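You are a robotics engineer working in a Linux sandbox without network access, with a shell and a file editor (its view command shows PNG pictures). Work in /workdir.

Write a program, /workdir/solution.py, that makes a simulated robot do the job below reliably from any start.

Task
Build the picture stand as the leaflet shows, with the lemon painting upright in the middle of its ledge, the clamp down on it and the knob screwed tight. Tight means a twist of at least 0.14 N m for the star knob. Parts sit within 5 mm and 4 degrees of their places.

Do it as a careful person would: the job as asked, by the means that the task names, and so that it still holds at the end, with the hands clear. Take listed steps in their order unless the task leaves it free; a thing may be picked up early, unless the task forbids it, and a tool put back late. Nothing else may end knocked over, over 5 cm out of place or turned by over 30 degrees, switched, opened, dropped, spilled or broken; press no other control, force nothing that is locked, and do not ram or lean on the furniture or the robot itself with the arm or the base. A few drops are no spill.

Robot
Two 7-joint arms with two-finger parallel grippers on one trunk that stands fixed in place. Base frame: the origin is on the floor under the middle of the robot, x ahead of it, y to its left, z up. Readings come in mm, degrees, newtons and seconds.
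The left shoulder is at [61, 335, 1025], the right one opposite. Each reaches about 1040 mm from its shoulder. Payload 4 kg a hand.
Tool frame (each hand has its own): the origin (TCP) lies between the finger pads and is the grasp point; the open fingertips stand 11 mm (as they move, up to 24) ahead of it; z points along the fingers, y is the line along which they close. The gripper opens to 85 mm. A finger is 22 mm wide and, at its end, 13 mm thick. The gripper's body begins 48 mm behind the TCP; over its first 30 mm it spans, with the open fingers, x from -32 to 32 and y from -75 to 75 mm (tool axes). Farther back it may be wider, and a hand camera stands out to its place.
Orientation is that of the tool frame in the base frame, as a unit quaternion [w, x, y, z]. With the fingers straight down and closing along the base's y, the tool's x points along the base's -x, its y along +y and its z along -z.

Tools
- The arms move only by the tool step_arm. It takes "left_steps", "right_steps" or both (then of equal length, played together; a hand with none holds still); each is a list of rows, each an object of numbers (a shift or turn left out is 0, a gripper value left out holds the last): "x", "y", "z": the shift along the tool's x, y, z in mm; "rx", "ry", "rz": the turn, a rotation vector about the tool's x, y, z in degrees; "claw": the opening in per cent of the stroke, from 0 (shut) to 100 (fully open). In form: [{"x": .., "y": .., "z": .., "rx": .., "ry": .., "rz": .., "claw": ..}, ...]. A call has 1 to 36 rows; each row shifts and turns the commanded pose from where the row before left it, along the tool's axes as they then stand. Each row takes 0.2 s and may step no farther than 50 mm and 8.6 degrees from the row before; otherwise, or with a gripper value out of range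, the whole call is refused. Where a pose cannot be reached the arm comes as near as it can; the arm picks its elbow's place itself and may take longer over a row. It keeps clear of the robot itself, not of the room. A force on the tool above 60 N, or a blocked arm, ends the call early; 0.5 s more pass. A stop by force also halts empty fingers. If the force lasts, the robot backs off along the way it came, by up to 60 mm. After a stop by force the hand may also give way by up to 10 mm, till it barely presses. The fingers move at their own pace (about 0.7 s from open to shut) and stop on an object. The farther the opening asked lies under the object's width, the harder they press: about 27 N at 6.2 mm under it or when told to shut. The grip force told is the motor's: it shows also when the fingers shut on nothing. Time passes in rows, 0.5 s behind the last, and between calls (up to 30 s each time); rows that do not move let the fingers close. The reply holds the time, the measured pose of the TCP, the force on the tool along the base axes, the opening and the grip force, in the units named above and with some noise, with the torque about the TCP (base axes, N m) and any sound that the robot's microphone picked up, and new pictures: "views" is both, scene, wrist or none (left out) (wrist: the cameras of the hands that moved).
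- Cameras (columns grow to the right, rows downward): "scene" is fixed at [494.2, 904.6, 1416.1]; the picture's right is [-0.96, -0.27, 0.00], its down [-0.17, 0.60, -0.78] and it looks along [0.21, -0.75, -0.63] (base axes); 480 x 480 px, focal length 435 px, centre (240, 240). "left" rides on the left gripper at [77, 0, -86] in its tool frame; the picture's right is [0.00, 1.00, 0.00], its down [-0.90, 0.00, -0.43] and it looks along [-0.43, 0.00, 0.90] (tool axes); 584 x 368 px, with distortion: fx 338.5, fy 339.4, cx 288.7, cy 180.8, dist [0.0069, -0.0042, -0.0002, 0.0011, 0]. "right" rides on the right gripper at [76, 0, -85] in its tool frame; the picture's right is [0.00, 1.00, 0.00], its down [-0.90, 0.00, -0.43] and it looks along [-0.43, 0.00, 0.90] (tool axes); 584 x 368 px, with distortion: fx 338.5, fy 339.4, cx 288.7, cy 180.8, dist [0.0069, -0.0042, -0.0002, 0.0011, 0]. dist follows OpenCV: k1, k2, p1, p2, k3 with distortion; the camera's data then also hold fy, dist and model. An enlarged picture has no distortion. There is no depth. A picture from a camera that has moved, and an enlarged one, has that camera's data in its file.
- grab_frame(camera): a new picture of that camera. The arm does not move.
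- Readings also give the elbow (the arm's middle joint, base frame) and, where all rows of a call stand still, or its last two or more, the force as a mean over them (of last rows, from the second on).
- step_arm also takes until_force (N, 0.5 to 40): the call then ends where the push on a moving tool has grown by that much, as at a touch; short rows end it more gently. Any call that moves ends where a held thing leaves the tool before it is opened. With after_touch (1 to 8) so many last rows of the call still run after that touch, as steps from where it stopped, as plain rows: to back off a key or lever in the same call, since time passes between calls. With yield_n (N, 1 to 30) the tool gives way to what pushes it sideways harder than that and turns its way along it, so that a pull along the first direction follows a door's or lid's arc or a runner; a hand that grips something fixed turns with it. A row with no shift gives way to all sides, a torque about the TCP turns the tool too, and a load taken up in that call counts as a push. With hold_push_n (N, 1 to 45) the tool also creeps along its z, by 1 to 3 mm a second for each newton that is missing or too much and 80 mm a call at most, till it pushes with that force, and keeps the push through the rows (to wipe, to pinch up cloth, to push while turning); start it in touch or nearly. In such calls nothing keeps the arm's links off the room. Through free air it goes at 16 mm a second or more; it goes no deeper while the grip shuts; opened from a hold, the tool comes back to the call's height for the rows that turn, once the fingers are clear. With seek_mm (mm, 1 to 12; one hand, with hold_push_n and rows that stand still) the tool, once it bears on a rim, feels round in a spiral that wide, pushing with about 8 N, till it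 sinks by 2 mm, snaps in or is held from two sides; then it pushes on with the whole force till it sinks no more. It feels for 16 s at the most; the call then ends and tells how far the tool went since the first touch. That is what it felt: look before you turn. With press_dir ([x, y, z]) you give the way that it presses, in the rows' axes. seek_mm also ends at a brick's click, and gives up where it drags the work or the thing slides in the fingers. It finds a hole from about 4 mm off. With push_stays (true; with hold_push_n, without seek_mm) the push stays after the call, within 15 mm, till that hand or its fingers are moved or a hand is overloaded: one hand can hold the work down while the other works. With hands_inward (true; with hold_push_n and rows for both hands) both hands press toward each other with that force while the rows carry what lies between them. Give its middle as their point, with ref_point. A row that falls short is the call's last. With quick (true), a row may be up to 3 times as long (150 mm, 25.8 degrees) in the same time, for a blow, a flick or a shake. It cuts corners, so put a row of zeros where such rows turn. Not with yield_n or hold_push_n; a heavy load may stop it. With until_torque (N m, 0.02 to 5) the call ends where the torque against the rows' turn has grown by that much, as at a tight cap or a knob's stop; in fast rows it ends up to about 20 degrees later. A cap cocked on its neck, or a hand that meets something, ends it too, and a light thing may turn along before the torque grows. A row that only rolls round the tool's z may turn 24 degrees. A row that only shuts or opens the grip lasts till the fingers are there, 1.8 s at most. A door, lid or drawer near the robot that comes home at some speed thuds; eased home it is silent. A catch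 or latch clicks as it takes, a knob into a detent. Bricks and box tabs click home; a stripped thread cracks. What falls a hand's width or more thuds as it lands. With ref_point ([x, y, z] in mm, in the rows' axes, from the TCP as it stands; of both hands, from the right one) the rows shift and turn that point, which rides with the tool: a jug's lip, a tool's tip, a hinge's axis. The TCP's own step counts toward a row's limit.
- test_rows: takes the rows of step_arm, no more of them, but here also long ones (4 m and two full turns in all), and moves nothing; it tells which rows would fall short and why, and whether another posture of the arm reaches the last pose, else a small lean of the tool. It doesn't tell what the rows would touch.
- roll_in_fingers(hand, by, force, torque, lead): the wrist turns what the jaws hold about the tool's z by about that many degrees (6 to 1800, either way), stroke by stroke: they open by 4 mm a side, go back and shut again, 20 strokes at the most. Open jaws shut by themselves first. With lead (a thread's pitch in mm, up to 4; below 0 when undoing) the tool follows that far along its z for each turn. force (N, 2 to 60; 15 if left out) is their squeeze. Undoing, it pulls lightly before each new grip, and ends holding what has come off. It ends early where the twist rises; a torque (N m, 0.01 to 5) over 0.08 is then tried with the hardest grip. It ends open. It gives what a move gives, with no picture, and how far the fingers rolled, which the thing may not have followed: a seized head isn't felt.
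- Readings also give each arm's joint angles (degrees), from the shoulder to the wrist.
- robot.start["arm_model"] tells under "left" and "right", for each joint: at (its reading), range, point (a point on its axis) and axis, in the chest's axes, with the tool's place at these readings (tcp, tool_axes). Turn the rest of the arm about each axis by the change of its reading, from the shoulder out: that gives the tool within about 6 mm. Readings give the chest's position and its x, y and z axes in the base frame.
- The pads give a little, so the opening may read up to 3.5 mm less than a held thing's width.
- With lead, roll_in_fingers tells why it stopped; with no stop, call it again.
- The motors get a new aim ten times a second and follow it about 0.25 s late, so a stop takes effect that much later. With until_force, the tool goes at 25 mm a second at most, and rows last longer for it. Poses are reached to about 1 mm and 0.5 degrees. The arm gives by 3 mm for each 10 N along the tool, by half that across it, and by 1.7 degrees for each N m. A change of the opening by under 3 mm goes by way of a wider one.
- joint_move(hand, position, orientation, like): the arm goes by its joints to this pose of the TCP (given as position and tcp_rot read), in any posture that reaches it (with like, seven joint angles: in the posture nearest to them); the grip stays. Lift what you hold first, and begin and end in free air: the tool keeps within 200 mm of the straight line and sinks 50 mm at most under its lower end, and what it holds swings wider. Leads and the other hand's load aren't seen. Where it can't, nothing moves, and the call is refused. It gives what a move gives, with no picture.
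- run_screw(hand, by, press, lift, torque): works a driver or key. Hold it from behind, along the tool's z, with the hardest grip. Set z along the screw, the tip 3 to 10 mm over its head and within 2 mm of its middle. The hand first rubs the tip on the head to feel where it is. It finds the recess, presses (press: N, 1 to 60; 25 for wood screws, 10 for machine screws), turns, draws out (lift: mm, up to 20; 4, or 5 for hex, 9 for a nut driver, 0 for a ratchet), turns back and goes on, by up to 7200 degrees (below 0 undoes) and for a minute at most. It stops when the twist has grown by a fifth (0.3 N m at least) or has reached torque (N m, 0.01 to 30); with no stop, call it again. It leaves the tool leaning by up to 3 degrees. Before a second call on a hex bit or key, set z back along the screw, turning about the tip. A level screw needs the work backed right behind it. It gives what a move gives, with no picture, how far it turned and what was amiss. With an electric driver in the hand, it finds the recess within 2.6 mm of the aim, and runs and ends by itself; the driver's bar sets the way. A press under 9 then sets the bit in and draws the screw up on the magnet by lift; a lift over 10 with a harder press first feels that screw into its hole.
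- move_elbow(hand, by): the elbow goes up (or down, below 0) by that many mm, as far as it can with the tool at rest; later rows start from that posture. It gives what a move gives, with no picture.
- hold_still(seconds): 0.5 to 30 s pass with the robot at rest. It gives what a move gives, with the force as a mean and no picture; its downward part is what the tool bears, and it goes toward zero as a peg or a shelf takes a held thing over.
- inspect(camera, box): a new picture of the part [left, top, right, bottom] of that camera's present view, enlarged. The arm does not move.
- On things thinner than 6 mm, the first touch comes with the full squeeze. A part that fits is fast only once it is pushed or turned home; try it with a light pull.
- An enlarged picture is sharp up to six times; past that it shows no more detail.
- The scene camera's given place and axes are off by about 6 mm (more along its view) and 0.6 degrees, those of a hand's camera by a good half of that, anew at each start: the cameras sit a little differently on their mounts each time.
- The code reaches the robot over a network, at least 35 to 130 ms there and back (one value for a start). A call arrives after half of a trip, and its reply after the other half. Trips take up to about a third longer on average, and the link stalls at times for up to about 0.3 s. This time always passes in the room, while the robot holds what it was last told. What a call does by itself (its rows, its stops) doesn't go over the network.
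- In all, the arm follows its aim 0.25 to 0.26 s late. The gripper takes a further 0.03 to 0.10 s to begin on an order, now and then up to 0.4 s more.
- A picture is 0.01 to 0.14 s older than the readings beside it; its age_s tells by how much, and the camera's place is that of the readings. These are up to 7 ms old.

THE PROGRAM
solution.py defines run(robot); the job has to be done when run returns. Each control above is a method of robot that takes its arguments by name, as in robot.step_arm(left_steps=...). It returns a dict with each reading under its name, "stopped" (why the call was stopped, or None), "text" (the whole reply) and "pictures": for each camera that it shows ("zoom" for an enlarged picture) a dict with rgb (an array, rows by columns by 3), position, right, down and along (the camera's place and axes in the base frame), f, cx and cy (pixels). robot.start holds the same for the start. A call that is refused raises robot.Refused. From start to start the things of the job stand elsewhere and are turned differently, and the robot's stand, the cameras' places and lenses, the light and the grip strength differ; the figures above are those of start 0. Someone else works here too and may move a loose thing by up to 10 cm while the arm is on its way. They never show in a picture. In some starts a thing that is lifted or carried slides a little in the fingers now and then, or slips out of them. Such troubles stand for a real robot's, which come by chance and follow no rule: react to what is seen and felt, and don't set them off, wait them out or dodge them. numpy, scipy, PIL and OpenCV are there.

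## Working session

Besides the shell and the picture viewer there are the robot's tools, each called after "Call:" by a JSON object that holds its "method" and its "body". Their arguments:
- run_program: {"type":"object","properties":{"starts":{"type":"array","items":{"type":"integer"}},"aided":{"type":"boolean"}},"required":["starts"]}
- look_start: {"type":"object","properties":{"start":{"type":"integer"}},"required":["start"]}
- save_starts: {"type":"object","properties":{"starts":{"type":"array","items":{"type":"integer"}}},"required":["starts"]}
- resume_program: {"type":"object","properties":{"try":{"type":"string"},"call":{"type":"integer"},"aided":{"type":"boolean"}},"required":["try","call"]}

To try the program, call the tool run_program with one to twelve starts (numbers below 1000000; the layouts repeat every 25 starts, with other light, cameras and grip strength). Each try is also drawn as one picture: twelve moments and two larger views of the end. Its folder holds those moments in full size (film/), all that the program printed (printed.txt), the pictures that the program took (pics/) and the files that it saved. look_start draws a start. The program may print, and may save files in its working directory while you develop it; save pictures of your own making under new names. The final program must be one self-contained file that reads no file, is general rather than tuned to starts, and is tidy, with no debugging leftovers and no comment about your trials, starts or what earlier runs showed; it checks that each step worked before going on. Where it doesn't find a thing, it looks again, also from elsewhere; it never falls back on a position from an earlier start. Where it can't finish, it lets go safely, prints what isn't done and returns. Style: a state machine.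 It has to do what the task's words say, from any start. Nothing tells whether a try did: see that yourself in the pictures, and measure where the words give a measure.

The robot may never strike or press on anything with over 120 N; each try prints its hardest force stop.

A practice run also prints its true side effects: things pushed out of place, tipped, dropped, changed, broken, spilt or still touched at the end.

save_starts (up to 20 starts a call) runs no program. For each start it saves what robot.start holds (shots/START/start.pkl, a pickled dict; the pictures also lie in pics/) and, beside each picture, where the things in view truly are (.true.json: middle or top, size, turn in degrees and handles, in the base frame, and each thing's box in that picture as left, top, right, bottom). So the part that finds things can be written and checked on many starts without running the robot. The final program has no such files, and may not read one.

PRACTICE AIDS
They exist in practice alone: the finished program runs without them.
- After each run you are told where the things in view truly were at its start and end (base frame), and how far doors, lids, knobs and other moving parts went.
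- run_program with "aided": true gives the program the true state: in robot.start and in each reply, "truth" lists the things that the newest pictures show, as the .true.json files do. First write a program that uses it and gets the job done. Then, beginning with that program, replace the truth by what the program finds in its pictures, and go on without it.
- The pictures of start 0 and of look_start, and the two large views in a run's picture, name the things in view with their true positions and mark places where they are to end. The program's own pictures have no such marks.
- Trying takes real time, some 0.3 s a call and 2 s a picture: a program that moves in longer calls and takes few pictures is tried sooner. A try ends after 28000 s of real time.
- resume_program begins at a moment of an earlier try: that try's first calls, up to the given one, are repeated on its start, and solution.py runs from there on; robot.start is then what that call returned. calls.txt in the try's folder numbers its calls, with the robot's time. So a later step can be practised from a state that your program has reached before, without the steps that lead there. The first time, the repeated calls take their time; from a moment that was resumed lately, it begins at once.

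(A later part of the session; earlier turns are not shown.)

```bash
cd /workdir/dev; cat k_cell.py l_grasp.py
```

```text
# ---------------------------------------------------------- the work place

SURVEY = {"right": (((730, -110), 20, 76, 90), ((680, -400), -40, 66, 140), ((720, -310), -5, 72, 180),
                    ((730, -40), 30, 70, 200), ((730, -300), 0, 76, 270)),
          "left": (((700, 470), 5, 76, 90), ((690, 520), 15, 72, 165), ((720, 260), -10, 72, 180),
                   ((720, 60), -35, 70, 210), ((730, 200), -10, 76, 270))}
RESTING_PLACES = ((400, 300, 1090), (340, 270, 1150), (420, 330, 1300), (380, 520, 1150))


def swept(arm, track, opening=85.0):
    """Boxes of the arm at the postures of a track."""
    tools, points = arm.kin.forward(track[np.unique(np.linspace(0, len(track) - 1, 4).astype(int))])
    limbs = limb_boxes(arm.kin, points)
    return Boxes.join([limbs.item(i) for i in range(len(tools))] + [hand_boxes(opening).at(T) for T in tools])


def views(target, distance, azimuth, elevation, rolls):
    """Tool poses whose camera looks at the target, a little above the fingers in its picture."""
    z, x = rot(EZ, azimuth) @ rot(EY, elevation) @ EX, rot(EZ, azimuth) @ EY
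    camera = frame(np.asarray(target) - distance * z, np.stack([x, np.cross(z, x), z], 1))
    return np.array([camera @ turn(EZ, roll) @ turn(EX, -5.0) @ inv(CAMERA_MOUNT) for roll in rolls])


class Room:
    """The table and what bounds it; cautious until it has been seen."""

    def __init__(self):
        self.table, self.front, self.wall = TABLE_HEIGHT, 440.0, -450.0
        self.leaflet, self.leaflet_half = shift(900.0, 300.0), 400.0
        self.clutter = 200.0

    def place_leaflet(self, foot):
        """From points on the near outline of its white sheet, most of which lie on its foot."""
        fits = []
        for angle in np.arange(-30.0, 30.5, 1.0):
            local = foot @ rot(EZ, angle)[:2, :2]
            near = np.percentile(local[:, 0], 8)
            fits.append(((np.abs(local[:, 0] - near) < 6.0).sum(), angle, near))
        count, angle, near = max(fits)
        if count > 50:
            local = foot @ rot(EZ, angle)[:2, :2]
            along = local[local[:, 0] < near + 15.0, 1]
            self.leaflet = turn(EZ, angle) @ shift(near - 5.0, (along.min() + along.max()) / 2)
            self.leaflet_half = max(np.ptp(along) / 2 + 15.0, 450.0 - np.ptp(along) / 2)

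    def boxes(self):
        top, half = self.table, self.leaflet_half
        leaflet = Boxes.of([(x, 300, -half, half, top, top + z) for x, z in ((0, 70), (25, 150), (55, 285))])
        return Boxes.join([leaflet.at(self.leaflet),
                           Boxes.of([(self.front, 1400, -900, 1600, top - 60, top + self.clutter),
                                     (-600, 1400, self.wall - 200, self.wall, 0, 2600),
                                     (self.front, 1400, self.wall + 1260, 1600, top, top + 70)])])


class Cell:
    """The robot among the things: free moves and pictures."""

    def __init__(self, robot):
        self.rig = Rig(robot)
        self.arms = list(self.rig.arms.values())
        self.room = Room()
        self.parts = make_parts()
        self.rng = np.random.default_rng(0)

    def things(self, *without):
        """Boxes of the parts that stand or lie at known places."""
        return Boxes.join(part.boxes() for part in self.parts.values()
                          if part.pose is not None and part.hold is None and part not in without)

    def lose(self, part, upset=False):
        """Notes that the part has to be looked for; upset, it may lie on any side."""
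        part.last_seen, part.pose, part.hold = apply(part.pose, part.shape.middle), None, None
        part.upset |= upset

    def obstacles(self, *without):
        return Boxes.join([self.room.boxes(), self.things(*without)])

    def space(self, arm):
        load = arm.load.shape.boxes.at(arm.load.hold) if arm.load else None
        return Space(arm.kin, self.obstacles(), Boxes.join([TRUNK, self.rig.other(arm).boxes()]), arm.opening, load)

    def way_to(self, arm, q, straight=True):
        """Joint waypoints to the posture q, or None; a load stays over the table if it can."""
        space = self.space(arm)
        for space.brink in ([self.room.front] if arm.load else []) + [-np.inf]:
            path = space.route(arm.joints, q, self.rng, straight)
            if path:
                return [leg for a, b in zip([arm.joints] + path, path) for leg in space.legs(a, b)]
        return None

    def reach(self, arm, q):
        """Moves through free air to the posture q; tells whether there was a way."""
        for attempt in range(5):
            way = self.way_to(arm, q, attempt < 2)
            if way is None:
                return False
            if all(arm.swing(leg) for leg in way):
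                return True
        return False

    def travel(self, arm, q):
        """Reaches the posture q, with the other arm parked first if need be."""
        if not self.reach(arm, q):
            self.park(self.rig.other(arm), swept(arm, np.linspace(arm.joints, q, 4)))
            if not self.reach(arm, q):
                raise Trouble(f"no free way for the {arm.name} arm")

    def go_to_any(self, arm, poses, costs=0.0, keep_clear=None):
        """Travels to the best of the poses; tells whether one could be reached."""
        space, costs = self.space(arm), np.broadcast_to(costs, len(poses))
        if keep_clear is not None:
            space.robot = Boxes.join([space.robot, keep_clear])
        near = np.flatnonzero(space.within_reach(poses))
        near, failed = near[np.argsort(costs[near])], []
        for some in np.split(near, np.arange(150, len(near), 150)):
            index, q, swivel, _ = space.postures(poses[some], 8.0)
            cost = (costs[some][index] + 0.25 * np.abs(swivel)
                    + 0.4 * np.linalg.norm((q - arm.joints) * JOINT_COST, axis=1))
            for batch in np.split(q[np.argsort(cost)], np.arange(300, len(q), 300)):
                for goal in batch[space.clearance(batch) >= 25.0] if len(batch) else ():
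                    if all(np.abs(goal - other).max() > 40.0 for other in failed):
                        if self.reach(arm, goal):
                            return True
                        failed.append(goal)
                    if len(failed) == 2:
                        return False
        return False

    def picture(self, arm, points=None):
        """A picture of the arm's camera, enlarged about the points if some are given."""
        arm.steady()
        robot, box = self.rig.robot, None
        if points is not None:
            c = apply(inv(arm.pose @ arm.mount), points)
            pixels = LENS[1:] + LENS[0] * c[:, :2] / np.maximum(c[:, 2:], 20.0)
            low, high = np.maximum(pixels.min(0), 0), np.minimum(pixels.max(0), PICTURE_SIZE)
            share = max(((high - low) / PICTURE_SIZE).max(), 1 / 6)
            if share < 0.85:
                corner = np.clip((low + high - share * PICTURE_SIZE) / 2, 0, (1 - share) * PICTURE_SIZE)
                box = np.r_[corner, corner + share * PICTURE_SIZE].tolist()
        if box is None:
            data = robot.grab_frame(camera=arm.name)["pictures"][arm.name]
        else:
            data = robot.inspect(camera=arm.name, box=box)["pictures"]["zoom"]
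        fingers = finger_boxes(arm.opening).at(arm.pose).grown(2.0)
        return Picture(data, arm, arm.pose[:3, 3], Boxes.join([fingers, self.rig.other(arm).boxes(False)]))

    def park(self, arm, keep_clear=None):
        """Takes the arm back from the table's middle, unless it holds a part."""
        side = 1.0 if arm.name == "left" else -1.0
        poses = np.array([tool_frame((x, side * y, z), rot(EY, -lean) @ -EZ, rot(EZ, roll) @ EY)
                          for x, y, z in RESTING_PLACES for lean in (0, 25, 60) for roll in range(0, 360, 45)])
        costs = np.repeat(25.0 * np.arange(len(RESTING_PLACES)), 24)
        return not arm.load and (self.go_to_any(arm, poses, costs, keep_clear) or self.go_to_any(arm, poses, costs))

    def survey(self, arm, variety=0.0):
        """Pictures of the arm's side of the table from several places; variety scatters them."""
        pictures = []
        for (x, y), azimuth, elevation, roll in SURVEY[arm.name]:
            x, y, azimuth = (x, y, azimuth) + variety * self.rng.uniform(-1.0, 1.0, 3) * (80.0, 60.0, 30.0)
            turns = np.array([0, 20, -20, 40, -40])
            poses = np.concatenate([views((x, y, self.room.table), distance, azimuth, elevation, roll + turns)
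                                    for distance in (460.0, 520.0)])
            if self.go_to_any(arm, poses, np.r_[np.abs(turns), np.abs(turns) + 15]):
                pictures.append(self.picture(arm))
        return pictures


# ----------------------------------------------------------- grasp planning

HOVER = 70.0
LIFT = 70.0
SLACK = 14.0
SITES = ((630.0, -90.0), (612.0, -90.0), (625.0, -83.0), (645.0, -87.0), (618.0, -97.0))


def raised(T, height):
    T = T.copy()
    T[..., 2, 3] += height
    return T


def stations(*poses, spacing=35.0):
    """Poses along straight lines through the given ones."""
    out = [poses[0]]
    for a, b in zip(poses, poses[1:]):
        n = int(np.ceil(difference(a, b)[0] / spacing + 1e-6))
        out += [between(a, b, (k + 1) / n) for k in range(n)]
    return out


def taking(pose, grasps):
    """Tool paths that come along the fingers to a part and, in their last two steps, lift it."""
    tool = pose @ grasps
    return np.stack([tool @ shift(z=-HOVER), tool @ shift(z=-HOVER / 2), tool,
                     raised(tool, LIFT / 2), raised(tool, LIFT)], 1)


def tipping(painting, angle, grasps):
    """Tool paths that reach slantwise over the painting, tip it in line with the fingers and draw it out."""
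    side = np.sign(angle)
    foot, top = shift(0.0, -35.0 * side, -6.0), shift(0.0, 8.6 * side, 160.0)

    def tipped(share):
        return painting @ foot @ turn(EX, share * angle) @ inv(foot)

    def astride(share):
        slant = top @ turn(EX, (1.0 - share) * (angle + 8.0 * side)) @ inv(top)
        return tipped(share) @ slant @ shift(0.0, -14.0 * side * (1.0 - share), -8.0 * (1.0 - share ** 3)) @ grasps

    return np.stack([astride(0.0) @ shift(z=-back) for back in (55.0, 30.0)]
                    + [astride(share) for share in (0.0, 0.4, 0.75, 1.0)]
                    + [tipped(1.0) @ shift(z=z) @ grasps for z in (25.0, 50.0)], 1)


def putting(way, grasps):
    """Tool paths that carry a part along its way and, in their last two steps, draw back."""
    tool = way[-1] @ grasps
    return np.stack([T @ grasps for T in way] + [tool @ shift(z=-25.0), tool @ shift(z=-60.0)], 1)


def in_its_rest(part, pose):
    return part.name == "painting" and pose[2, 2] > 0.99 and abs(pose[2, 3] - TABLE_HEIGHT - 6.0) < 3.0


def takings(part, pose):
    """The manners of taking a part at a pose, each with its cost."""
    if in_its_rest(part, pose):
        side = 1.0 if pose[0, 1] > 0 else -1.0
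        return [(partial(tipping, pose, side * angle), 1.2 * angle) for angle in (0, 8, 14, 20, 26, 32, 38)]
    return [(partial(taking, pose), 0.0)]


def reach_costs(kin, paths):
    """What the arm's stretch along each tool path costs; infinite beyond its reach."""
    wrist = paths[..., :3, 3] - kin.hand * paths[..., :3, 2]
    stretch = np.linalg.norm(wrist - kin.shoulder, axis=-1) / (kin.upper + kin.fore)
    most, least = stretch.max(-1), stretch.min(-1)
    return np.where((most < 0.988) & (least > 0.38),
                    250.0 * np.maximum(most - 0.92, 0.0) + 150.0 * np.maximum(0.5 - least, 0.0), np.inf)


def working_hand(width, opening):
    return Boxes.join([finger_boxes(opening), finger_boxes(width), PALM.grown(2.0), WRIST.grown(2.0)])


def height_over_table(hand, T):
    extent = np.abs(T[:, 2, :3]) @ hand.half.T + hand.radius
    return (T[:, 2, :3] @ hand.centre.T - extent).min(1) + T[:, 2, 3] - TABLE_HEIGHT


class Choices:
    """The free tool paths for some grasps of one grip, in any of several manners."""

    def __init__(self, space, poses, width, manners, grasps, opening):
        self.space = space
        self.paths = np.concatenate([make(poses[grasps]) for make, _ in manners])
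        self.grasp = np.tile(grasps, len(manners))
        self.manner = np.repeat(np.arange(len(manners)), len(grasps))
        self.cost = np.array([cost for _, cost in manners])[self.manner] + reach_costs(space.kin, self.paths)
        self.keep(np.isfinite(self.cost))
        hand, room = working_hand(width, opening), np.full(len(self.cost), 8.0)
        for k in np.roll(np.arange(self.paths.shape[1]), 3):
            above = height_over_table(hand, self.paths[:, k]) > 1.8
            self.keep(above)
            room = np.minimum(room[above], gap(hand.at(self.paths[:, k]), space.above_table, 8.0))
            self.keep(room > 2.0)
            room = room[room > 2.0]
        self.cost += 4.0 * (8.0 - room)

    def keep(self, which):
        self.paths, self.grasp, self.manner, self.cost = (
            v[which] for v in (self.paths, self.grasp, self.manner, self.cost))

    def least_costs(self, count):
        least = np.full(count, np.inf)
        np.minimum.at(least, self.grasp, self.cost)
        return least

    def tracks(self, grasps, onward=None):
        """For each grasp that the arm can follow: (cost, row, joint track), close to the onward tracks."""
        rows = [np.flatnonzero(self.grasp == g) for g in grasps]
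        rows = np.array([r for group in rows for r in group[np.argsort(self.cost[group])[:3]]], int)
        near = np.array([onward[g][2][0] for g in self.grasp[rows]]) if onward else None
        best = {}
        for i, cost, track in self.space.tracks(self.paths[rows], near):
            grasp, cost = self.grasp[rows[i]], cost + self.cost[rows[i]]
            if cost < best.get(grasp, (np.inf,))[0]:
                best[grasp] = cost, rows[i], track
        return best


@dataclass
class Plan:
    """How an arm takes a part and where it puts it."""

    cost: float
    arm: Arm
    part: Part
    width: float
    opening: float
    grasp: np.ndarray
    take_path: np.ndarray
    take_track: np.ndarray
    way: list
    put_track: np.ndarray
    fits: bool = False


def plan_move(arm, space, part, pose, ways, slack=SLACK, bias=None, limit=np.inf):
    """The cheapest plan to take the part at the pose and carry it along one of the ways, each with a cost."""
    best = None
    for grip in part.grips:
        costs = grip.cost if bias is None else grip.cost + bias(grip)
        opening = min(85.0, grip.width + (40.0 if in_its_rest(part, pose) else slack))
        take = Choices(space, grip.poses, grip.width, takings(part, pose), np.flatnonzero(costs < limit), opening)
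        lower = costs + take.least_costs(len(costs))
        put = Choices(space, grip.poses, grip.width, [(partial(putting, way), cost) for way, cost in ways],
                      np.flatnonzero(lower < limit), min(85.0, grip.width + SLACK))
        lower += put.least_costs(len(costs))
        order = np.argsort(lower)[:400]
        for batch in np.split(order, np.arange(16, len(order), 16)):
            batch = batch[lower[batch] + 6.0 < limit]
            if not len(batch):
                break
            puts = put.tracks(batch)
            for g, (cost, row, track) in take.tracks(puts, puts).items():
                cost += costs[g] + puts[g][0]
                if cost < limit:
                    limit = cost
                    best = Plan(cost, arm, part, grip.width, opening, grip.poses[g], take.paths[row], track,
                                ways[put.manner[puts[g][1]]][0], puts[g][2])
    return best


def way_in(part, beam, twin):
    """The poses through which a part goes from free air to its seat."""
    seat = beam @ part.seat
    if part.name == "painting":
        return stations(seat @ shift(0, -30, 40), seat @ shift(0, -4, 30), seat)
    return [T @ twin for T in stations(seat @ shift(z=part.entry + 32.0), seat)]


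def way_down(pose):
    return stations(raised(pose, LIFT - 1.0), pose)


def along_the_stud(grip):
    """Bars all grasps of the knob but those that it can be turned in."""
    return np.where(grip.poses[:, 2, 2] < -0.99, 0.0, np.inf)


class Planner:
    """Chooses the stand's site and the moves that bring each part to it."""

    def __init__(self, cell):
        self.cell, self.parts, self.room = cell, cell.parts, cell.room

    def move(self, part, pose, ways, bias=None):
        """The best plan of either arm, or None."""
        obstacles, best = self.cell.obstacles(part), None
        arms = sorted(self.cell.arms, key=lambda arm: np.linalg.norm(arm.kin.shoulder - pose[:3, 3]))
        for slack in (SLACK, SLACK / 2):
            for arm in arms:
                best = plan_move(arm, Space(arm.kin, obstacles, TRUNK), part, pose, ways, slack, bias,
                                 best.cost if best else 220.0) or best
            if best:
                break
        return best

    def can_take(self, part):
        return self.move(part, part.pose, [(way_down(part.pose), 0.0)]) is not None

    def ways_in(self, part):
        beam = self.parts["base"].pose @ BEAM
        return [(way_in(part, beam, twin), 0.0) for twin in part.twins]

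    def fitting(self, part, pose):
        """A plan that takes the part at the pose straight to its seat, or None."""
        plan = self.move(part, pose, self.ways_in(part), along_the_stud if part.name == "knob" else None)
        if plan:
            plan.fits = True
        return plan

    def onward(self, plan, ways):
        """Plans the rest of a move anew for the part as it now sits in the fingers; tells whether it could."""
        arm, grasp = plan.arm, inv(plan.part.hold)
        space, found = Space(arm.kin, self.cell.obstacles(), TRUNK), []
        for way, cost in ways:
            put = Choices(space, grasp[None], plan.width, [(partial(putting, way), cost)], [0], plan.width + SLACK)
            found += [(total, way, track) for total, _, track in put.tracks([0], {0: (0, 0, [arm.joints])}).values()]
        if found:
            plan.grasp, (_, plan.way, plan.put_track) = grasp, min(found, key=lambda f: f[0])
        return bool(found)

    @contextmanager
    def imagining(self, site, part):
        """The table as it will be when the part's turn comes, with the stand at the site."""
        poses = {name: other.pose for name, other in self.parts.items()}
        self.parts["base"].pose = site
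        for name in ORDER[:ORDER.index(part.name)]:
            if not self.parts[name].fitted:
                self.parts[name].pose = site @ BEAM @ self.parts[name].seat
        try:
            yield
        finally:
            for name, pose in poses.items():
                self.parts[name].pose = pose

    def room_at(self, part, poses, things):
        """The room around the part at each pose; none where it would reach over the table's edge."""
        boxes = part.shape.boxes.at(poses)
        nearest = (boxes.centre[..., 0] - (np.abs(boxes.axes[..., 0, :]) * boxes.half).sum(-1)).min(1)
        return np.minimum(gap(boxes, things, 60.0), 3.0 * (nearest - self.room.front))

    def spots(self, part, site, rests):
        """Free places to lay the part down, as (pose, cost), the handiest first."""
        walls = self.room.boxes()
        things = Boxes.join([walls.some(walls.centre[:, 2] > TABLE_HEIGHT), self.cell.things(part),
                             self.parts["base"].shape.boxes.at(site).grown(20.0)])
        xy = np.mgrid[self.room.front + 40.0:800.0:30.0, self.room.wall + 120.0:640.0:35.0].reshape(2, -1).T
        found = []
        for rest, yaw in itertools.product(rests, np.arange(0.0, 180.0 if part.name == "rail" else 360.0, 30.0)):
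            poses = np.tile(frame((0, 0, self.room.table), rot(EZ, yaw)) @ rest, (len(xy), 1, 1))
            poses[:, :2, 3] += xy
            room = self.room_at(part, poses, things)
            for side in (1.0, -1.0):
                cost = np.hypot(0.2 * (xy[:, 0] - 610.0), 0.08 * (xy[:, 1] - site[1, 3] - side * 300.0))
                cost = np.where((room > 24.0) & (side * (xy[:, 1] - site[1, 3]) > 0), cost + 0.6 * (60.0 - room), np.inf)
                if np.isfinite(cost.min()):
                    found.append((poses[cost.argmin()], cost.min()))
        return sorted(found, key=lambda spot: spot[1])

    def good_spots(self, part, site, spots):
        """Those of the spots from which the part can be fitted, with the cost of that added."""
        for pose, cost in spots:
            with self.imagining(site, part):
                plan = self.fitting(part, pose)
            if plan:
                yield pose, cost + plan.cost

    def relay(self, part, site):
        """A plan that lays the part down where it can be fitted from, or else one move nearer to that."""
        def to(spots, pose):
            return self.move(part, pose, [(way_down(T), 0.5 * cost) for T, cost in spots]) if spots else None

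        good = list(self.good_spots(part, site, self.spots(part, site, part.layings[:1])))
        plan = to(good, part.pose)
        if plan or not self.can_take(part):
            return plan
        for spot in self.spots(part, site, part.layings):
            leg = to([spot], part.pose)
            if leg and (any(self.good_spots(part, site, [spot])) or to(good, spot[0])):
                return leg
            plan = plan or leg
        return plan

    def sites(self):
        """Places for the stand, facing the robot, as (pose, cost, parts in the way)."""
        base, ys = self.parts["base"], np.arange(self.room.wall + 440.0, 170.0, 4.0)
        loose = [self.parts[name] for name in ORDER if name != "painting"]
        kept = self.cell.things(base, *loose)
        if abs(wrap(heading(base.pose) + 90.0)) < 15.0 and 590.0 < base.pose[0, 3] < 670.0:
            yield base.pose, 0.0, []
        for x, yaw in SITES:
            poses = np.array([frame((max(x, self.room.front + 90.0), y, self.room.table), rot(EZ, yaw)) for y in ys])
            boxes = base.shape.boxes.at(poses)
            rooms = np.array([gap(boxes, part.boxes(), 35.0) for part in loose])
            cost = 0.1 * np.abs(ys - 30.0) + np.where(rooms < 7.0, 150.0, 0.05 * (35.0 - rooms) ** 2).sum(0)
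            best = np.where(gap(boxes, kept) > 20.0, cost, 1e4).argmin()
            yield poses[best], 60.0 + cost[best], [part for part, room in zip(loose, rooms[:, best]) if room < 7.0]

    def choose_site(self):
        """The best site, and the parts that have to be laid elsewhere before the stand is built there."""
        base, best = self.parts["base"], (np.inf, None, None)
        for site, cost, awkward in self.sites():
            if site is not base.pose and not self.move(base, base.pose, [(way_down(site), 0.0)]):
                cost += 500.0
            for part in (self.parts[name] for name in ORDER):
                if cost >= best[0]:
                    break
                with self.imagining(site, part):
                    plan = part not in awkward and self.fitting(part, part.pose)
                    if not (plan or part in awkward or self.can_take(part)):
                        awkward.append(part)
                    spots = [] if plan or part.name == "painting" else self.spots(part, site, part.layings[:1])
                cost += plan.cost if plan else 200.0 if any(self.good_spots(part, site, spots)) else 2000.0
                cost += 1000.0 * (part in awkward and not self.can_take(part))
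            print("site", site[:2, 3].round(), round(heading(site)), round(cost), [p.name for p in awkward])  # DEV
            if cost < best[0]:
                best = cost, site, awkward
        return best[1:]
```

```bash
cd /workdir/dev; cat m_eyes.py n_hands.py
```

```text
# ------------------------------------------------------ watching the work

FOUND = 0.38
FINDING_ORDER = ("base", "painting", "ledge", "mast", "rail", "right post", "left post", "clamp", "knob", "block")
PLAY = (0.4, 0.6, 0.4, 0.7, 0.5, 0.7)
UNSURE = (3.0, 3.0, 5.0, 2.0, 2.0, 2.0)


def telling(shape, T=np.eye(4)):
    """From 0 to 1 for each axis: how well a turn about it shows in the shape at the pose T."""
    extent = np.ptp(apply(T, shape.boxes.corners()), axis=0)
    return np.minimum((extent @ extent - extent ** 2) / 170.0 ** 2, 1.0)


def in_fingers(part, tool):
    """The freedom of a held part: it slides and turns between the pads, and hardly otherwise."""
    about_x, _, about_z = 0.3 * telling(part.shape, part.hold)
    return Freedom(tool, (4.0, 0.12, 4.0, about_x, 4.0, about_z))


def in_stand(part, spread):
    return Freedom(part.pose, np.r_[np.ones(3), telling(part.shape) ** 0.75] * spread)


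def borne_out(body):
    return body.seen > 25.0 and body.support > 0.42 and body.weakest > 0.25


class Eyes:
    """Finds the parts and measures where they are."""

    def __init__(self, cell):
        self.cell, self.parts, self.room = cell, cell.parts, cell.room

    def free_arms(self):
        return [arm for arm in self.cell.arms if not arm.load]

    def survey(self, variety=0.0):
        pictures = []
        for arm in self.free_arms()[::-1]:
            self.cell.park(self.cell.rig.other(arm))
            pictures += self.cell.survey(arm, variety)
        return pictures

    def learn_room(self, pictures):
        self.room.table = calibrate(self.cell.arms, pictures)
        for arm in self.cell.arms:
            arm.table_colour = table_colour([p for p in pictures if p.arm is arm], self.room.table)
        survey_room(self.room, pictures)

    def missing(self):
        return [self.parts[name] for name in FINDING_ORDER if self.parts[name].pose is None]

    def find(self, pictures, centre=None):
        """Looks in the pictures for the missing parts, on the whole table or round the centre."""
        low, high = np.array([self.room.front - 10.0, self.room.wall]), np.array([1100.0, self.room.wall + 1260.0])
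        if centre is not None:
            centre = np.clip(centre[:2], low, high)
            low, high = np.maximum(low, centre - 260.0), np.minimum(high, centre + 260.0)
        grid, overheads = Grid(low[0], high[0], low[1], high[1], 2.5), {}
        adrift = self.stand() if self.parts["base"].pose is None else []
        hiders = self.cell.things(*adrift)
        for part in self.missing():
            if part.material not in overheads:
                overheads[part.material] = Overhead(pictures, grid, part.material, hiders)
            quality, pose = locate(part, pictures, overheads[part.material], part.rests[:1 + 9 * part.upset],
                                   self.cell.things(*adrift), self.room.table)
            if quality > FOUND:
                part.pose = pose
                if in_its_rest(part, pose):
                    self.parts["rest"].pose = pose @ shift(z=-6.0)
                if part.name == "base":
                    for member in self.stand()[1:]:
                        member.pose = pose @ BEAM @ member.seat

    def look_about(self, centre):
        """Pictures of a place on the table from above and from two sides."""
        arm = min(self.free_arms(), key=lambda arm: np.linalg.norm(arm.kin.shoulder - centre))
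        self.cell.park(self.cell.rig.other(arm))
        target, pictures = np.r_[centre[:2], self.room.table], []
        for azimuth, elevation in ((0.0, 80.0), (50.0, 62.0), (-50.0, 62.0)):
            offsets = list(itertools.product((0.0, 70.0, 140.0), (0.0, -20.0, 20.0), (0.0, -10.0, -20.0, -30.0)))
            poses = [views(target, 400.0 + d, azimuth + a, elevation + e, np.arange(0.0, 360.0, 45.0))
                     for d, a, e in offsets]
            costs = np.repeat(np.abs(offsets) @ (0.3, 1.0, 2.0), 8)
            if self.cell.go_to_any(arm, np.concatenate(poses), costs):
                pictures.append(self.cell.picture(arm))
        return pictures

    def confirm(self, part, pictures, enough=25.0):
        """Refits a part that lies on the table; false if enough of it should show but it isn't there."""
        body = refit(part, part.pose, pictures, self.cell.things(part))
        dev_confirm(self, part, body, pictures)  # DEV
        if borne_out(body):
            part.pose = body.pose
        return borne_out(body) or body.seen < enough

    def review(self, pictures):
        """Notes which of the loose parts in view are no longer at their places."""
        for part in self.parts.values():
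            loose = part.pose is not None and part.hold is None and not part.fitted and part.name in FINDING_ORDER
            if loose and not self.confirm(part, pictures, 4.0 * part.shape.size):
                self.cell.lose(part)

    def stand(self):
        return [self.parts["base"]] + [self.parts[name] for name in ORDER if self.parts[name].fitted]

    def measure(self, pictures, arm=None, fresh=()):
        """Refits the stand and what the arm holds. Returns each part's body; fresh parts were just let go."""
        base, *members = self.stand()
        slide = on_table(base.shape, base.pose)
        bodies = {base: Body(base.shape, base.pose, slide)}
        for part in members:
            bodies[part] = Body(part.shape, part.pose, slide, in_stand(part, UNSURE if part in fresh else PLAY))
        if arm:
            tool = next((p.tool for p in pictures if p.arm is arm), arm.pose)
            bodies[arm.load] = Body(arm.load.shape, tool @ self.rough_hold(arm, tool, pictures),
                                    in_fingers(arm.load, tool))
        fit_bodies(list(bodies.values()), pictures, self.cell.things(*bodies), 5.0)
        dev_measure(self, bodies, pictures, arm)  # DEV
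        if sum(bodies[part].seen * (bodies[part].support - 0.35) for part in self.stand()) < 20.0:
            raise StandMoved("the stand is not where it was")
        for part in self.stand():
            part.pose = bodies[part].pose
        if arm:
            if not borne_out(bodies[arm.load]):
                raise BadHold(f"cannot make out how the {arm.load.name} sits in the fingers")
            arm.load.hold = inv(tool) @ bodies[arm.load].pose
        return bodies

    def rough_hold(self, arm, tool, pictures):
        """How the held part sits in the fingers, even if it has slid far."""
        part, things, best = arm.load, self.cell.things(), None
        slides = sorted(itertools.product((0.0, -10.0, 10.0), (0.0, -10.0, 10.0), (0, -7, 7, -14, 14, -24, 24)),
                        key=np.linalg.norm)
        for x, z, angle in slides:
            body = Body(part.shape, tool @ shift(x, 0.0, z) @ turn(EY, angle) @ part.hold, in_fingers(part, tool))
            fit_bodies([body], pictures, things, 8.0)
            if best is None or body.support + body.weakest > best.support + best.weakest + 0.05:
                best = body
            if borne_out(best) and best.support + best.weakest > 1.1:
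                break
        return inv(tool) @ best.pose

    def watch(self, arm, points, across, keep_clear=None, distances=(260.0, 340.0, 430.0)):
        """Takes the arm's camera to where it sees the points, looking as nearly as it can along a line."""
        middle = (points.min(0) + points.max(0)) / 2
        size = np.linalg.norm(points - middle, axis=1).max()
        hiders = Boxes.join([self.cell.things()] + ([] if keep_clear is None else [keep_clear]))
        rolls, poses, costs = np.arange(0.0, 360.0, 45.0), [], []
        for azimuth, elevation in itertools.product(np.arange(-180.0, 180.0, 15.0), (10.0, 25.0, 40.0, 55.0, 70.0)):
            direction = rot(EZ, azimuth) @ rot(EY, elevation) @ EX
            covered = hidden(middle - 330.0 * direction, points - 4.0 * direction, hiders, 1.0).mean()
            for distance in distances:
                poses.append(views(middle, distance, azimuth, elevation, rolls))
                costs.append(np.full(len(rolls), 200.0 * covered + 90.0 * (1.0 - abs(direction @ across))
                                     + 0.1 * distance + 300.0 * max(0.0, size / distance - 0.45)))
        return self.cell.go_to_any(arm, np.concatenate(poses), np.concatenate(costs), keep_clear)


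# ------------------------------------------------------------ handling parts

NUDGES = ((0, 0, 0), (0, 0, 0), (0, -1.5, 0), (0, 1.5, 0), (1.5, 0, 0), (-1.5, 0, 0), (0, 0, 1.0), (0, 0, -1.0))
ON_THE_MAST = ("ledge", "rail", "clamp")
TENON_TOP = 18.0
ROLLING_HAND = Boxes.of([(-60, 60, -60, 60, -160, -100)], 45.0)
THREAD = 10.0
FINGERS_OFF_CLAMP = 27.5


class Hands:
    """Takes parts, lays them down and fits them."""

    def __init__(self, cell, eyes):
        self.cell, self.eyes, self.parts = cell, eyes, cell.parts

    def make_way(self, arm, track):
        """Parks the other arm if it stands near the track."""
        other, sweep = self.cell.rig.other(arm), swept(arm, track)
        if gap(other.boxes().at(np.eye(4)[None]), sweep, 60.0)[0] < 60.0:
            self.cell.park(other, sweep)

    def check_grip(self, plan):
        if not plan.width - 4.5 < plan.arm.opening < plan.width + 4.5:
            raise BadHold(f"the fingers stand at {plan.arm.opening:.0f} mm on the {plan.part.name}")

    def approach(self, plan):
        """Brings the open fingers round the part; returns the rest of the tool's path."""
        arm, part, planned = plan.arm, plan.part, plan.part.pose
        self.make_way(arm, plan.take_track)
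        self.cell.travel(arm, plan.take_track[0])
        arm.grip(plan.opening)
        arm.way_out = [arm.pose]
        for k in (1, 2):
            self.still_there(part, arm)
            path = part.pose @ inv(planned) @ plan.take_path
            if arm.line(path[k], pace=4.0, rest=2, until_force=6.0):
                self.cell.lose(part)
                raise Trouble(f"the fingers met something on their way to the {part.name}")
        self.still_there(part, arm)
        return part.pose @ inv(planned) @ plan.take_path[2:]

    def still_there(self, part, arm):
        if not self.eyes.confirm(part, [self.cell.picture(arm)]):
            self.cell.lose(part)
            raise Trouble(f"the {part.name} is no longer where it was")

    def take(self, plan):
        arm, part = plan.arm, plan.part
        path = self.approach(plan)
        if difference(arm.pose, path[0])[0] > 0.8:
            arm.line(path[0], pace=2.0, until_force=6.0)
        for pose, spare in zip(path[1:-2], (26.0, 13.0, 4.0)):
            if arm.line(pose, pace=3.0, until_force=8.0):
                raise Trouble(f"the {part.name} does not tip")
            arm.grip(plan.width + spare)
        arm.grip(0.0)
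        self.check_grip(plan)
        arm.load, part.hold, arm.way_out = part, inv(plan.grasp), list(path[-2:])
        if arm.line(path[-2], pace=4.0, until_force=16.0) or arm.line(path[-1], pace=8.0):
            raise Trouble(f"the {part.name} did not come up")
        arm.way_out = []
        self.check_grip(plan)

    def let_go(self, plan):
        """Opens the fingers and draws them back."""
        arm, part = plan.arm, plan.part
        part.pose, part.hold, arm.load = arm.pose @ part.hold, None, None
        arm.way_out = [arm.pose @ shift(z=-60.0)]
        arm.grip(plan.width + SLACK)
        if arm.line(arm.pose @ shift(z=-25.0), pace=4.0, until_force=6.0) or arm.line(*arm.way_out, pace=10.0):
            raise Trouble(f"the fingers caught on something when leaving the {part.name}")
        arm.way_out = []

    def back_out(self, plan):
        """After a trouble: notes a part that has left the fingers, and takes the hand into free air."""
        arm, part = plan.arm, plan.part
        arm.wait(1.0)
        if arm.load and arm.opening < plan.width - 4.5:
            part.pose, arm.load = arm.pose @ part.hold, None
            self.cell.lose(part, upset=True)
            arm.way_out = [arm.pose @ shift(z=-60.0)] if arm.way_out else []
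        if arm.way_out and not arm.load and arm.opening < plan.opening - 3.0:
            arm.grip(plan.opening)
        way, arm.way_out, arm.aim = arm.way_out, [], arm.pose
        if way:
            arm.line(*way, pace=4.0, until_force=15.0)

    def sights(self, plan):
        """The points that the other hand's camera should have in view while the part is put in place."""
        part = plan.part
        if not plan.fits:
            return np.concatenate([part.shape.boxes.at(T).corners() for T in (plan.way[0], plan.way[-1])])
        sides = np.array(list(itertools.product((-1, 1), (-1, 1), (0, 1)))) * (32.0, 22.0, 25.0)
        return np.concatenate([apply(self.aim_of(part, h), sides) for h in (2.0, part.entry + 8.0)]
                              + [self.joint_points(part, part.entry / 2)])

    def bring(self, plan):
        """Brings the held part to the start of its way, with the other hand's camera watching."""
        arm, eye = plan.arm, self.cell.rig.other(plan.arm)
        tool, sweep = plan.way[-1] @ plan.grasp, swept(arm, plan.put_track, plan.width + SLACK)
        across = tool[:3, 1]
        if plan.fits and plan.part.name == "knob":
            across, sweep = self.parts["base"].pose[:3, 0], Boxes.join([sweep, ROLLING_HAND.at(tool)])
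        watch = partial(self.eyes.watch, eye, self.sights(plan), across, sweep)
        watching = watch() and eye.pose[:3, 3].tolist()
        if not watching:
            self.make_way(arm, plan.put_track)
        elif plan.fits:
            self.eyes.measure([self.cell.picture(eye)])
        self.cell.travel(arm, plan.put_track[0])
        self.check_grip(plan)
        if not watching or np.linalg.norm(eye.pose[:3, 3] - watching) > 20.0:
            watch()

    def set_down(self, plan):
        arm, part, place = plan.arm, plan.part, plan.way[-1]
        part.hold = self.eyes.rough_hold(arm, arm.pose, [self.cell.picture(a) for a in self.cell.arms])
        self.check_slide(plan)
        tool, arm.way_out = place @ inv(part.hold), [arm.pose]
        arm.settle(raised(tool, LIFT - 5.0))
        stopped = arm.line(raised(tool, 6.0), pace=4.0, until_force=5.0)
        if stopped or not arm.line(raised(tool, -5.0), pace=1.0, until_force=3.0):
            raise Trouble(f"the {part.name} did not come down on the table")
        self.check_grip(plan)
        self.let_go(plan)
        part.pose = place
        if not self.eyes.confirm(part, [self.cell.picture(a) for a in self.cell.arms]):
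            self.cell.lose(part, upset=True)

    def put_back(self, plan):
        """Lowers the part, however it sits in the fingers, where it was taken from."""
        arm = plan.arm
        self.make_way(arm, plan.take_track)
        self.cell.travel(arm, plan.take_track[-1])
        arm.way_out = [arm.pose]
        arm.line(raised(arm.pose, -LIFT - 12.0), pace=2.0, until_force=4.0)
        self.let_go(plan)
        self.cell.lose(plan.part, upset=True)

    def check_slide(self, plan):
        distance, angle = difference(inv(plan.part.hold), plan.grasp)
        if distance > 9.0 or angle > 7.0:
            raise Trouble(f"the {plan.part.name} has slid in the fingers")

    def aim_of(self, part, height):
        """The pose that the part should have at a height over its seat, on the stand as last measured."""
        beam, parts = self.parts["base"].pose @ BEAM, self.parts
        if part.name == "knob":
            return parts["clamp"].pose @ INSERT @ shift(z=height)
        if part.name == "painting":
            ledge = frame(parts["ledge"].pose[:3, 3], beam[:3, :3])
            yaw = heading(inv(beam) @ parts["ledge"].pose)
            return ledge @ turn(EZ, yaw) @ part.seat @ shift(0.0, -np.interp(height, (12, 30), (0.4, 4.0)), height)
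        if part.name not in ON_THE_MAST:
            return beam @ part.seat @ shift(z=height)
        mast = parts["mast"].pose @ shift(z=MORTISE)
        mast = mast @ turn(EZ, -heading(inv(beam) @ mast))
        if part.name == "ledge":
            mast = between(beam, mast, np.interp(height, (170.0, 230.0), (0.0, 1.0)))
        aim = mast @ part.seat @ shift(z=height)
        if part.name == "rail" and height < 40.0:
            right, left = (apply(inv(aim) @ parts[name].pose, 181.0 * EZ) for name in ("right post", "left post"))
            yaw = np.degrees(np.arctan2(*(right - left)[1::-1]))
            aim = aim @ shift(*(right + left)[:2] / 2) @ turn(EZ, yaw)
        return aim

    def joint_points(self, part, height):
        """Points round the joint that the part meets next, when it is at that height."""
        wide = part.name == "painting" or (part.name in ("ledge", "rail") and height < part.entry)
        x = 112.0 if wide else 34.0
        return apply(self.aim_of(part, height), list(itertools.product((-x, x), (-22.0, 22.0), (-35.0, 30.0))))

    def height_of(self, arm):
        part = arm.load
        return (inv(self.aim_of(part, 0.0)) @ arm.pose @ part.hold)[2, 3]

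    def look_at_joint(self, arm):
        eye = self.cell.rig.other(arm)
        points = self.joint_points(arm.load, self.height_of(arm))
        self.eyes.measure([self.cell.picture(arm), self.cell.picture(eye), self.cell.picture(eye, points)], arm)

    def relabel(self, plan):
        """Names the held part's sides so that it ends at its seat, not at a twin of it."""
        part, tool = plan.part, plan.way[-1] @ plan.grasp
        seat = self.parts["base"].pose @ BEAM @ part.seat
        twin = min(part.twins, key=lambda twin: difference(tool @ part.hold @ twin, seat)[1])
        part.hold, plan.grasp, plan.way = part.hold @ twin, inv(twin) @ plan.grasp, [T @ twin for T in plan.way]

    def insert(self, plan):
        """Lowers the held part to its seat, feeling and looking again wherever it is held up."""
        arm, part = plan.arm, plan.part
        self.relabel(plan)
        self.look_at_joint(arm)
        self.check_slide(plan)
        height, misses = part.entry + 9.0, 0
        arm.way_out = [arm.pose]
        while misses < len(NUDGES):
            def tool(h):
                x, y, yaw = NUDGES[misses]
                return self.aim_of(part, h) @ shift(x, y) @ turn(EZ, yaw) @ inv(part.hold)

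            if height > part.entry:
                arm.settle(tool(height))
            self.look_at_joint(arm)
            arm.way_out = [tool(part.entry + 9.0), tool(part.entry + 32.0)]
            arm.settle(tool(height))
            goal = TENON_TOP + 9.0 if part.name == "rail" and height > 40.0 else -4.0
            stopped = arm.line(*(tool(h) for h in np.linspace(height, goal, 7)[1:]), pace=1.8, until_force=7.0)
            self.check_grip(plan)
            print("    at", part.name, round(self.height_of(arm), 1), bool(stopped), arm.force)  # DEV
            if goal > 0.0 and not stopped:
                height = goal
                continue
            if self.height_of(arm) < 3.0:
                self.look_at_joint(arm)
                if self.height_of(arm) < 2.0:
                    return
            misses += 1
            height = min(self.height_of(arm) + 9.0, part.entry + 9.0)
            arm.line(moved(arm.pose, (height - self.height_of(arm)) * self.aim_of(part, 0.0)[:3, 2]), pace=3.0)
        raise Trouble(f"the {part.name} does not go home")

    def on_axis(self, arm, height, roll=0.0):
        """The tool pose that holds the knob in line with the insert, rolled on from how it is now."""
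        aim = self.aim_of(arm.load, height)
        return aim @ turn(EZ, heading(inv(aim) @ arm.pose @ arm.load.hold) - roll) @ inv(arm.load.hold)

    def start_thread(self, plan):
        """Sets the knob's stud into the insert and turns it till the thread has taken."""
        arm, knob = plan.arm, plan.part
        self.look_at_joint(arm)
        self.check_slide(plan)
        arm.way_out = [arm.pose]
        for attempt in range(4):
            back = np.linspace(0.0, -160.0 - arm.roll, 16)
            arm.line(*(self.on_axis(arm, 14.0, roll) for roll in back))
            arm.way_out = [arm.pose]
            for height in (8.0, 3.0):
                arm.settle(self.on_axis(arm, height), 0.6)
                self.look_at_joint(arm)
            arm.settle(self.on_axis(arm, 2.5), 0.5)
            stopped = arm.line(self.on_axis(arm, -4.0), pace=0.4, until_force=2.5)
            print("    touch", bool(stopped), round(self.height_of(arm), 1), arm.force)  # DEV
            self.look_at_joint(arm)
            arm.rig.robot.verbose = True  # DEV
            height = self.height_of(arm)
            for half in range(2):
                arm.line(*(self.on_axis(arm, self.height_of(arm), roll) for roll in np.linspace(0, 160.0, 28)[1:]),
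                         hold_push_n=3.0)
            print("    turned", round(self.height_of(arm), 1), arm.force)  # DEV
            self.look_at_joint(arm)
            held = arm.line(arm.pose @ shift(z=-3.0), pace=0.3, until_force=2.5)
            print("    pull", bool(held), round(self.height_of(arm), 1), arm.force)  # DEV
            arm.rig.robot.verbose = False  # DEV
            self.look_at_joint(arm)
            return

    def seated(self, part):
        """Looks whether the part that was just let go sits at its place."""
        part.fitted = True
        body = self.eyes.measure([self.cell.picture(arm) for arm in self.cell.arms], fresh=[part])[part]
        distance, angle = difference(part.pose, self.parts["base"].pose @ BEAM @ part.seat)
        print("    seated", part.name, round(distance, 1), round(angle, 1))  # DEV
        return borne_out(body) and distance < 5.0 and angle < 4.0
```

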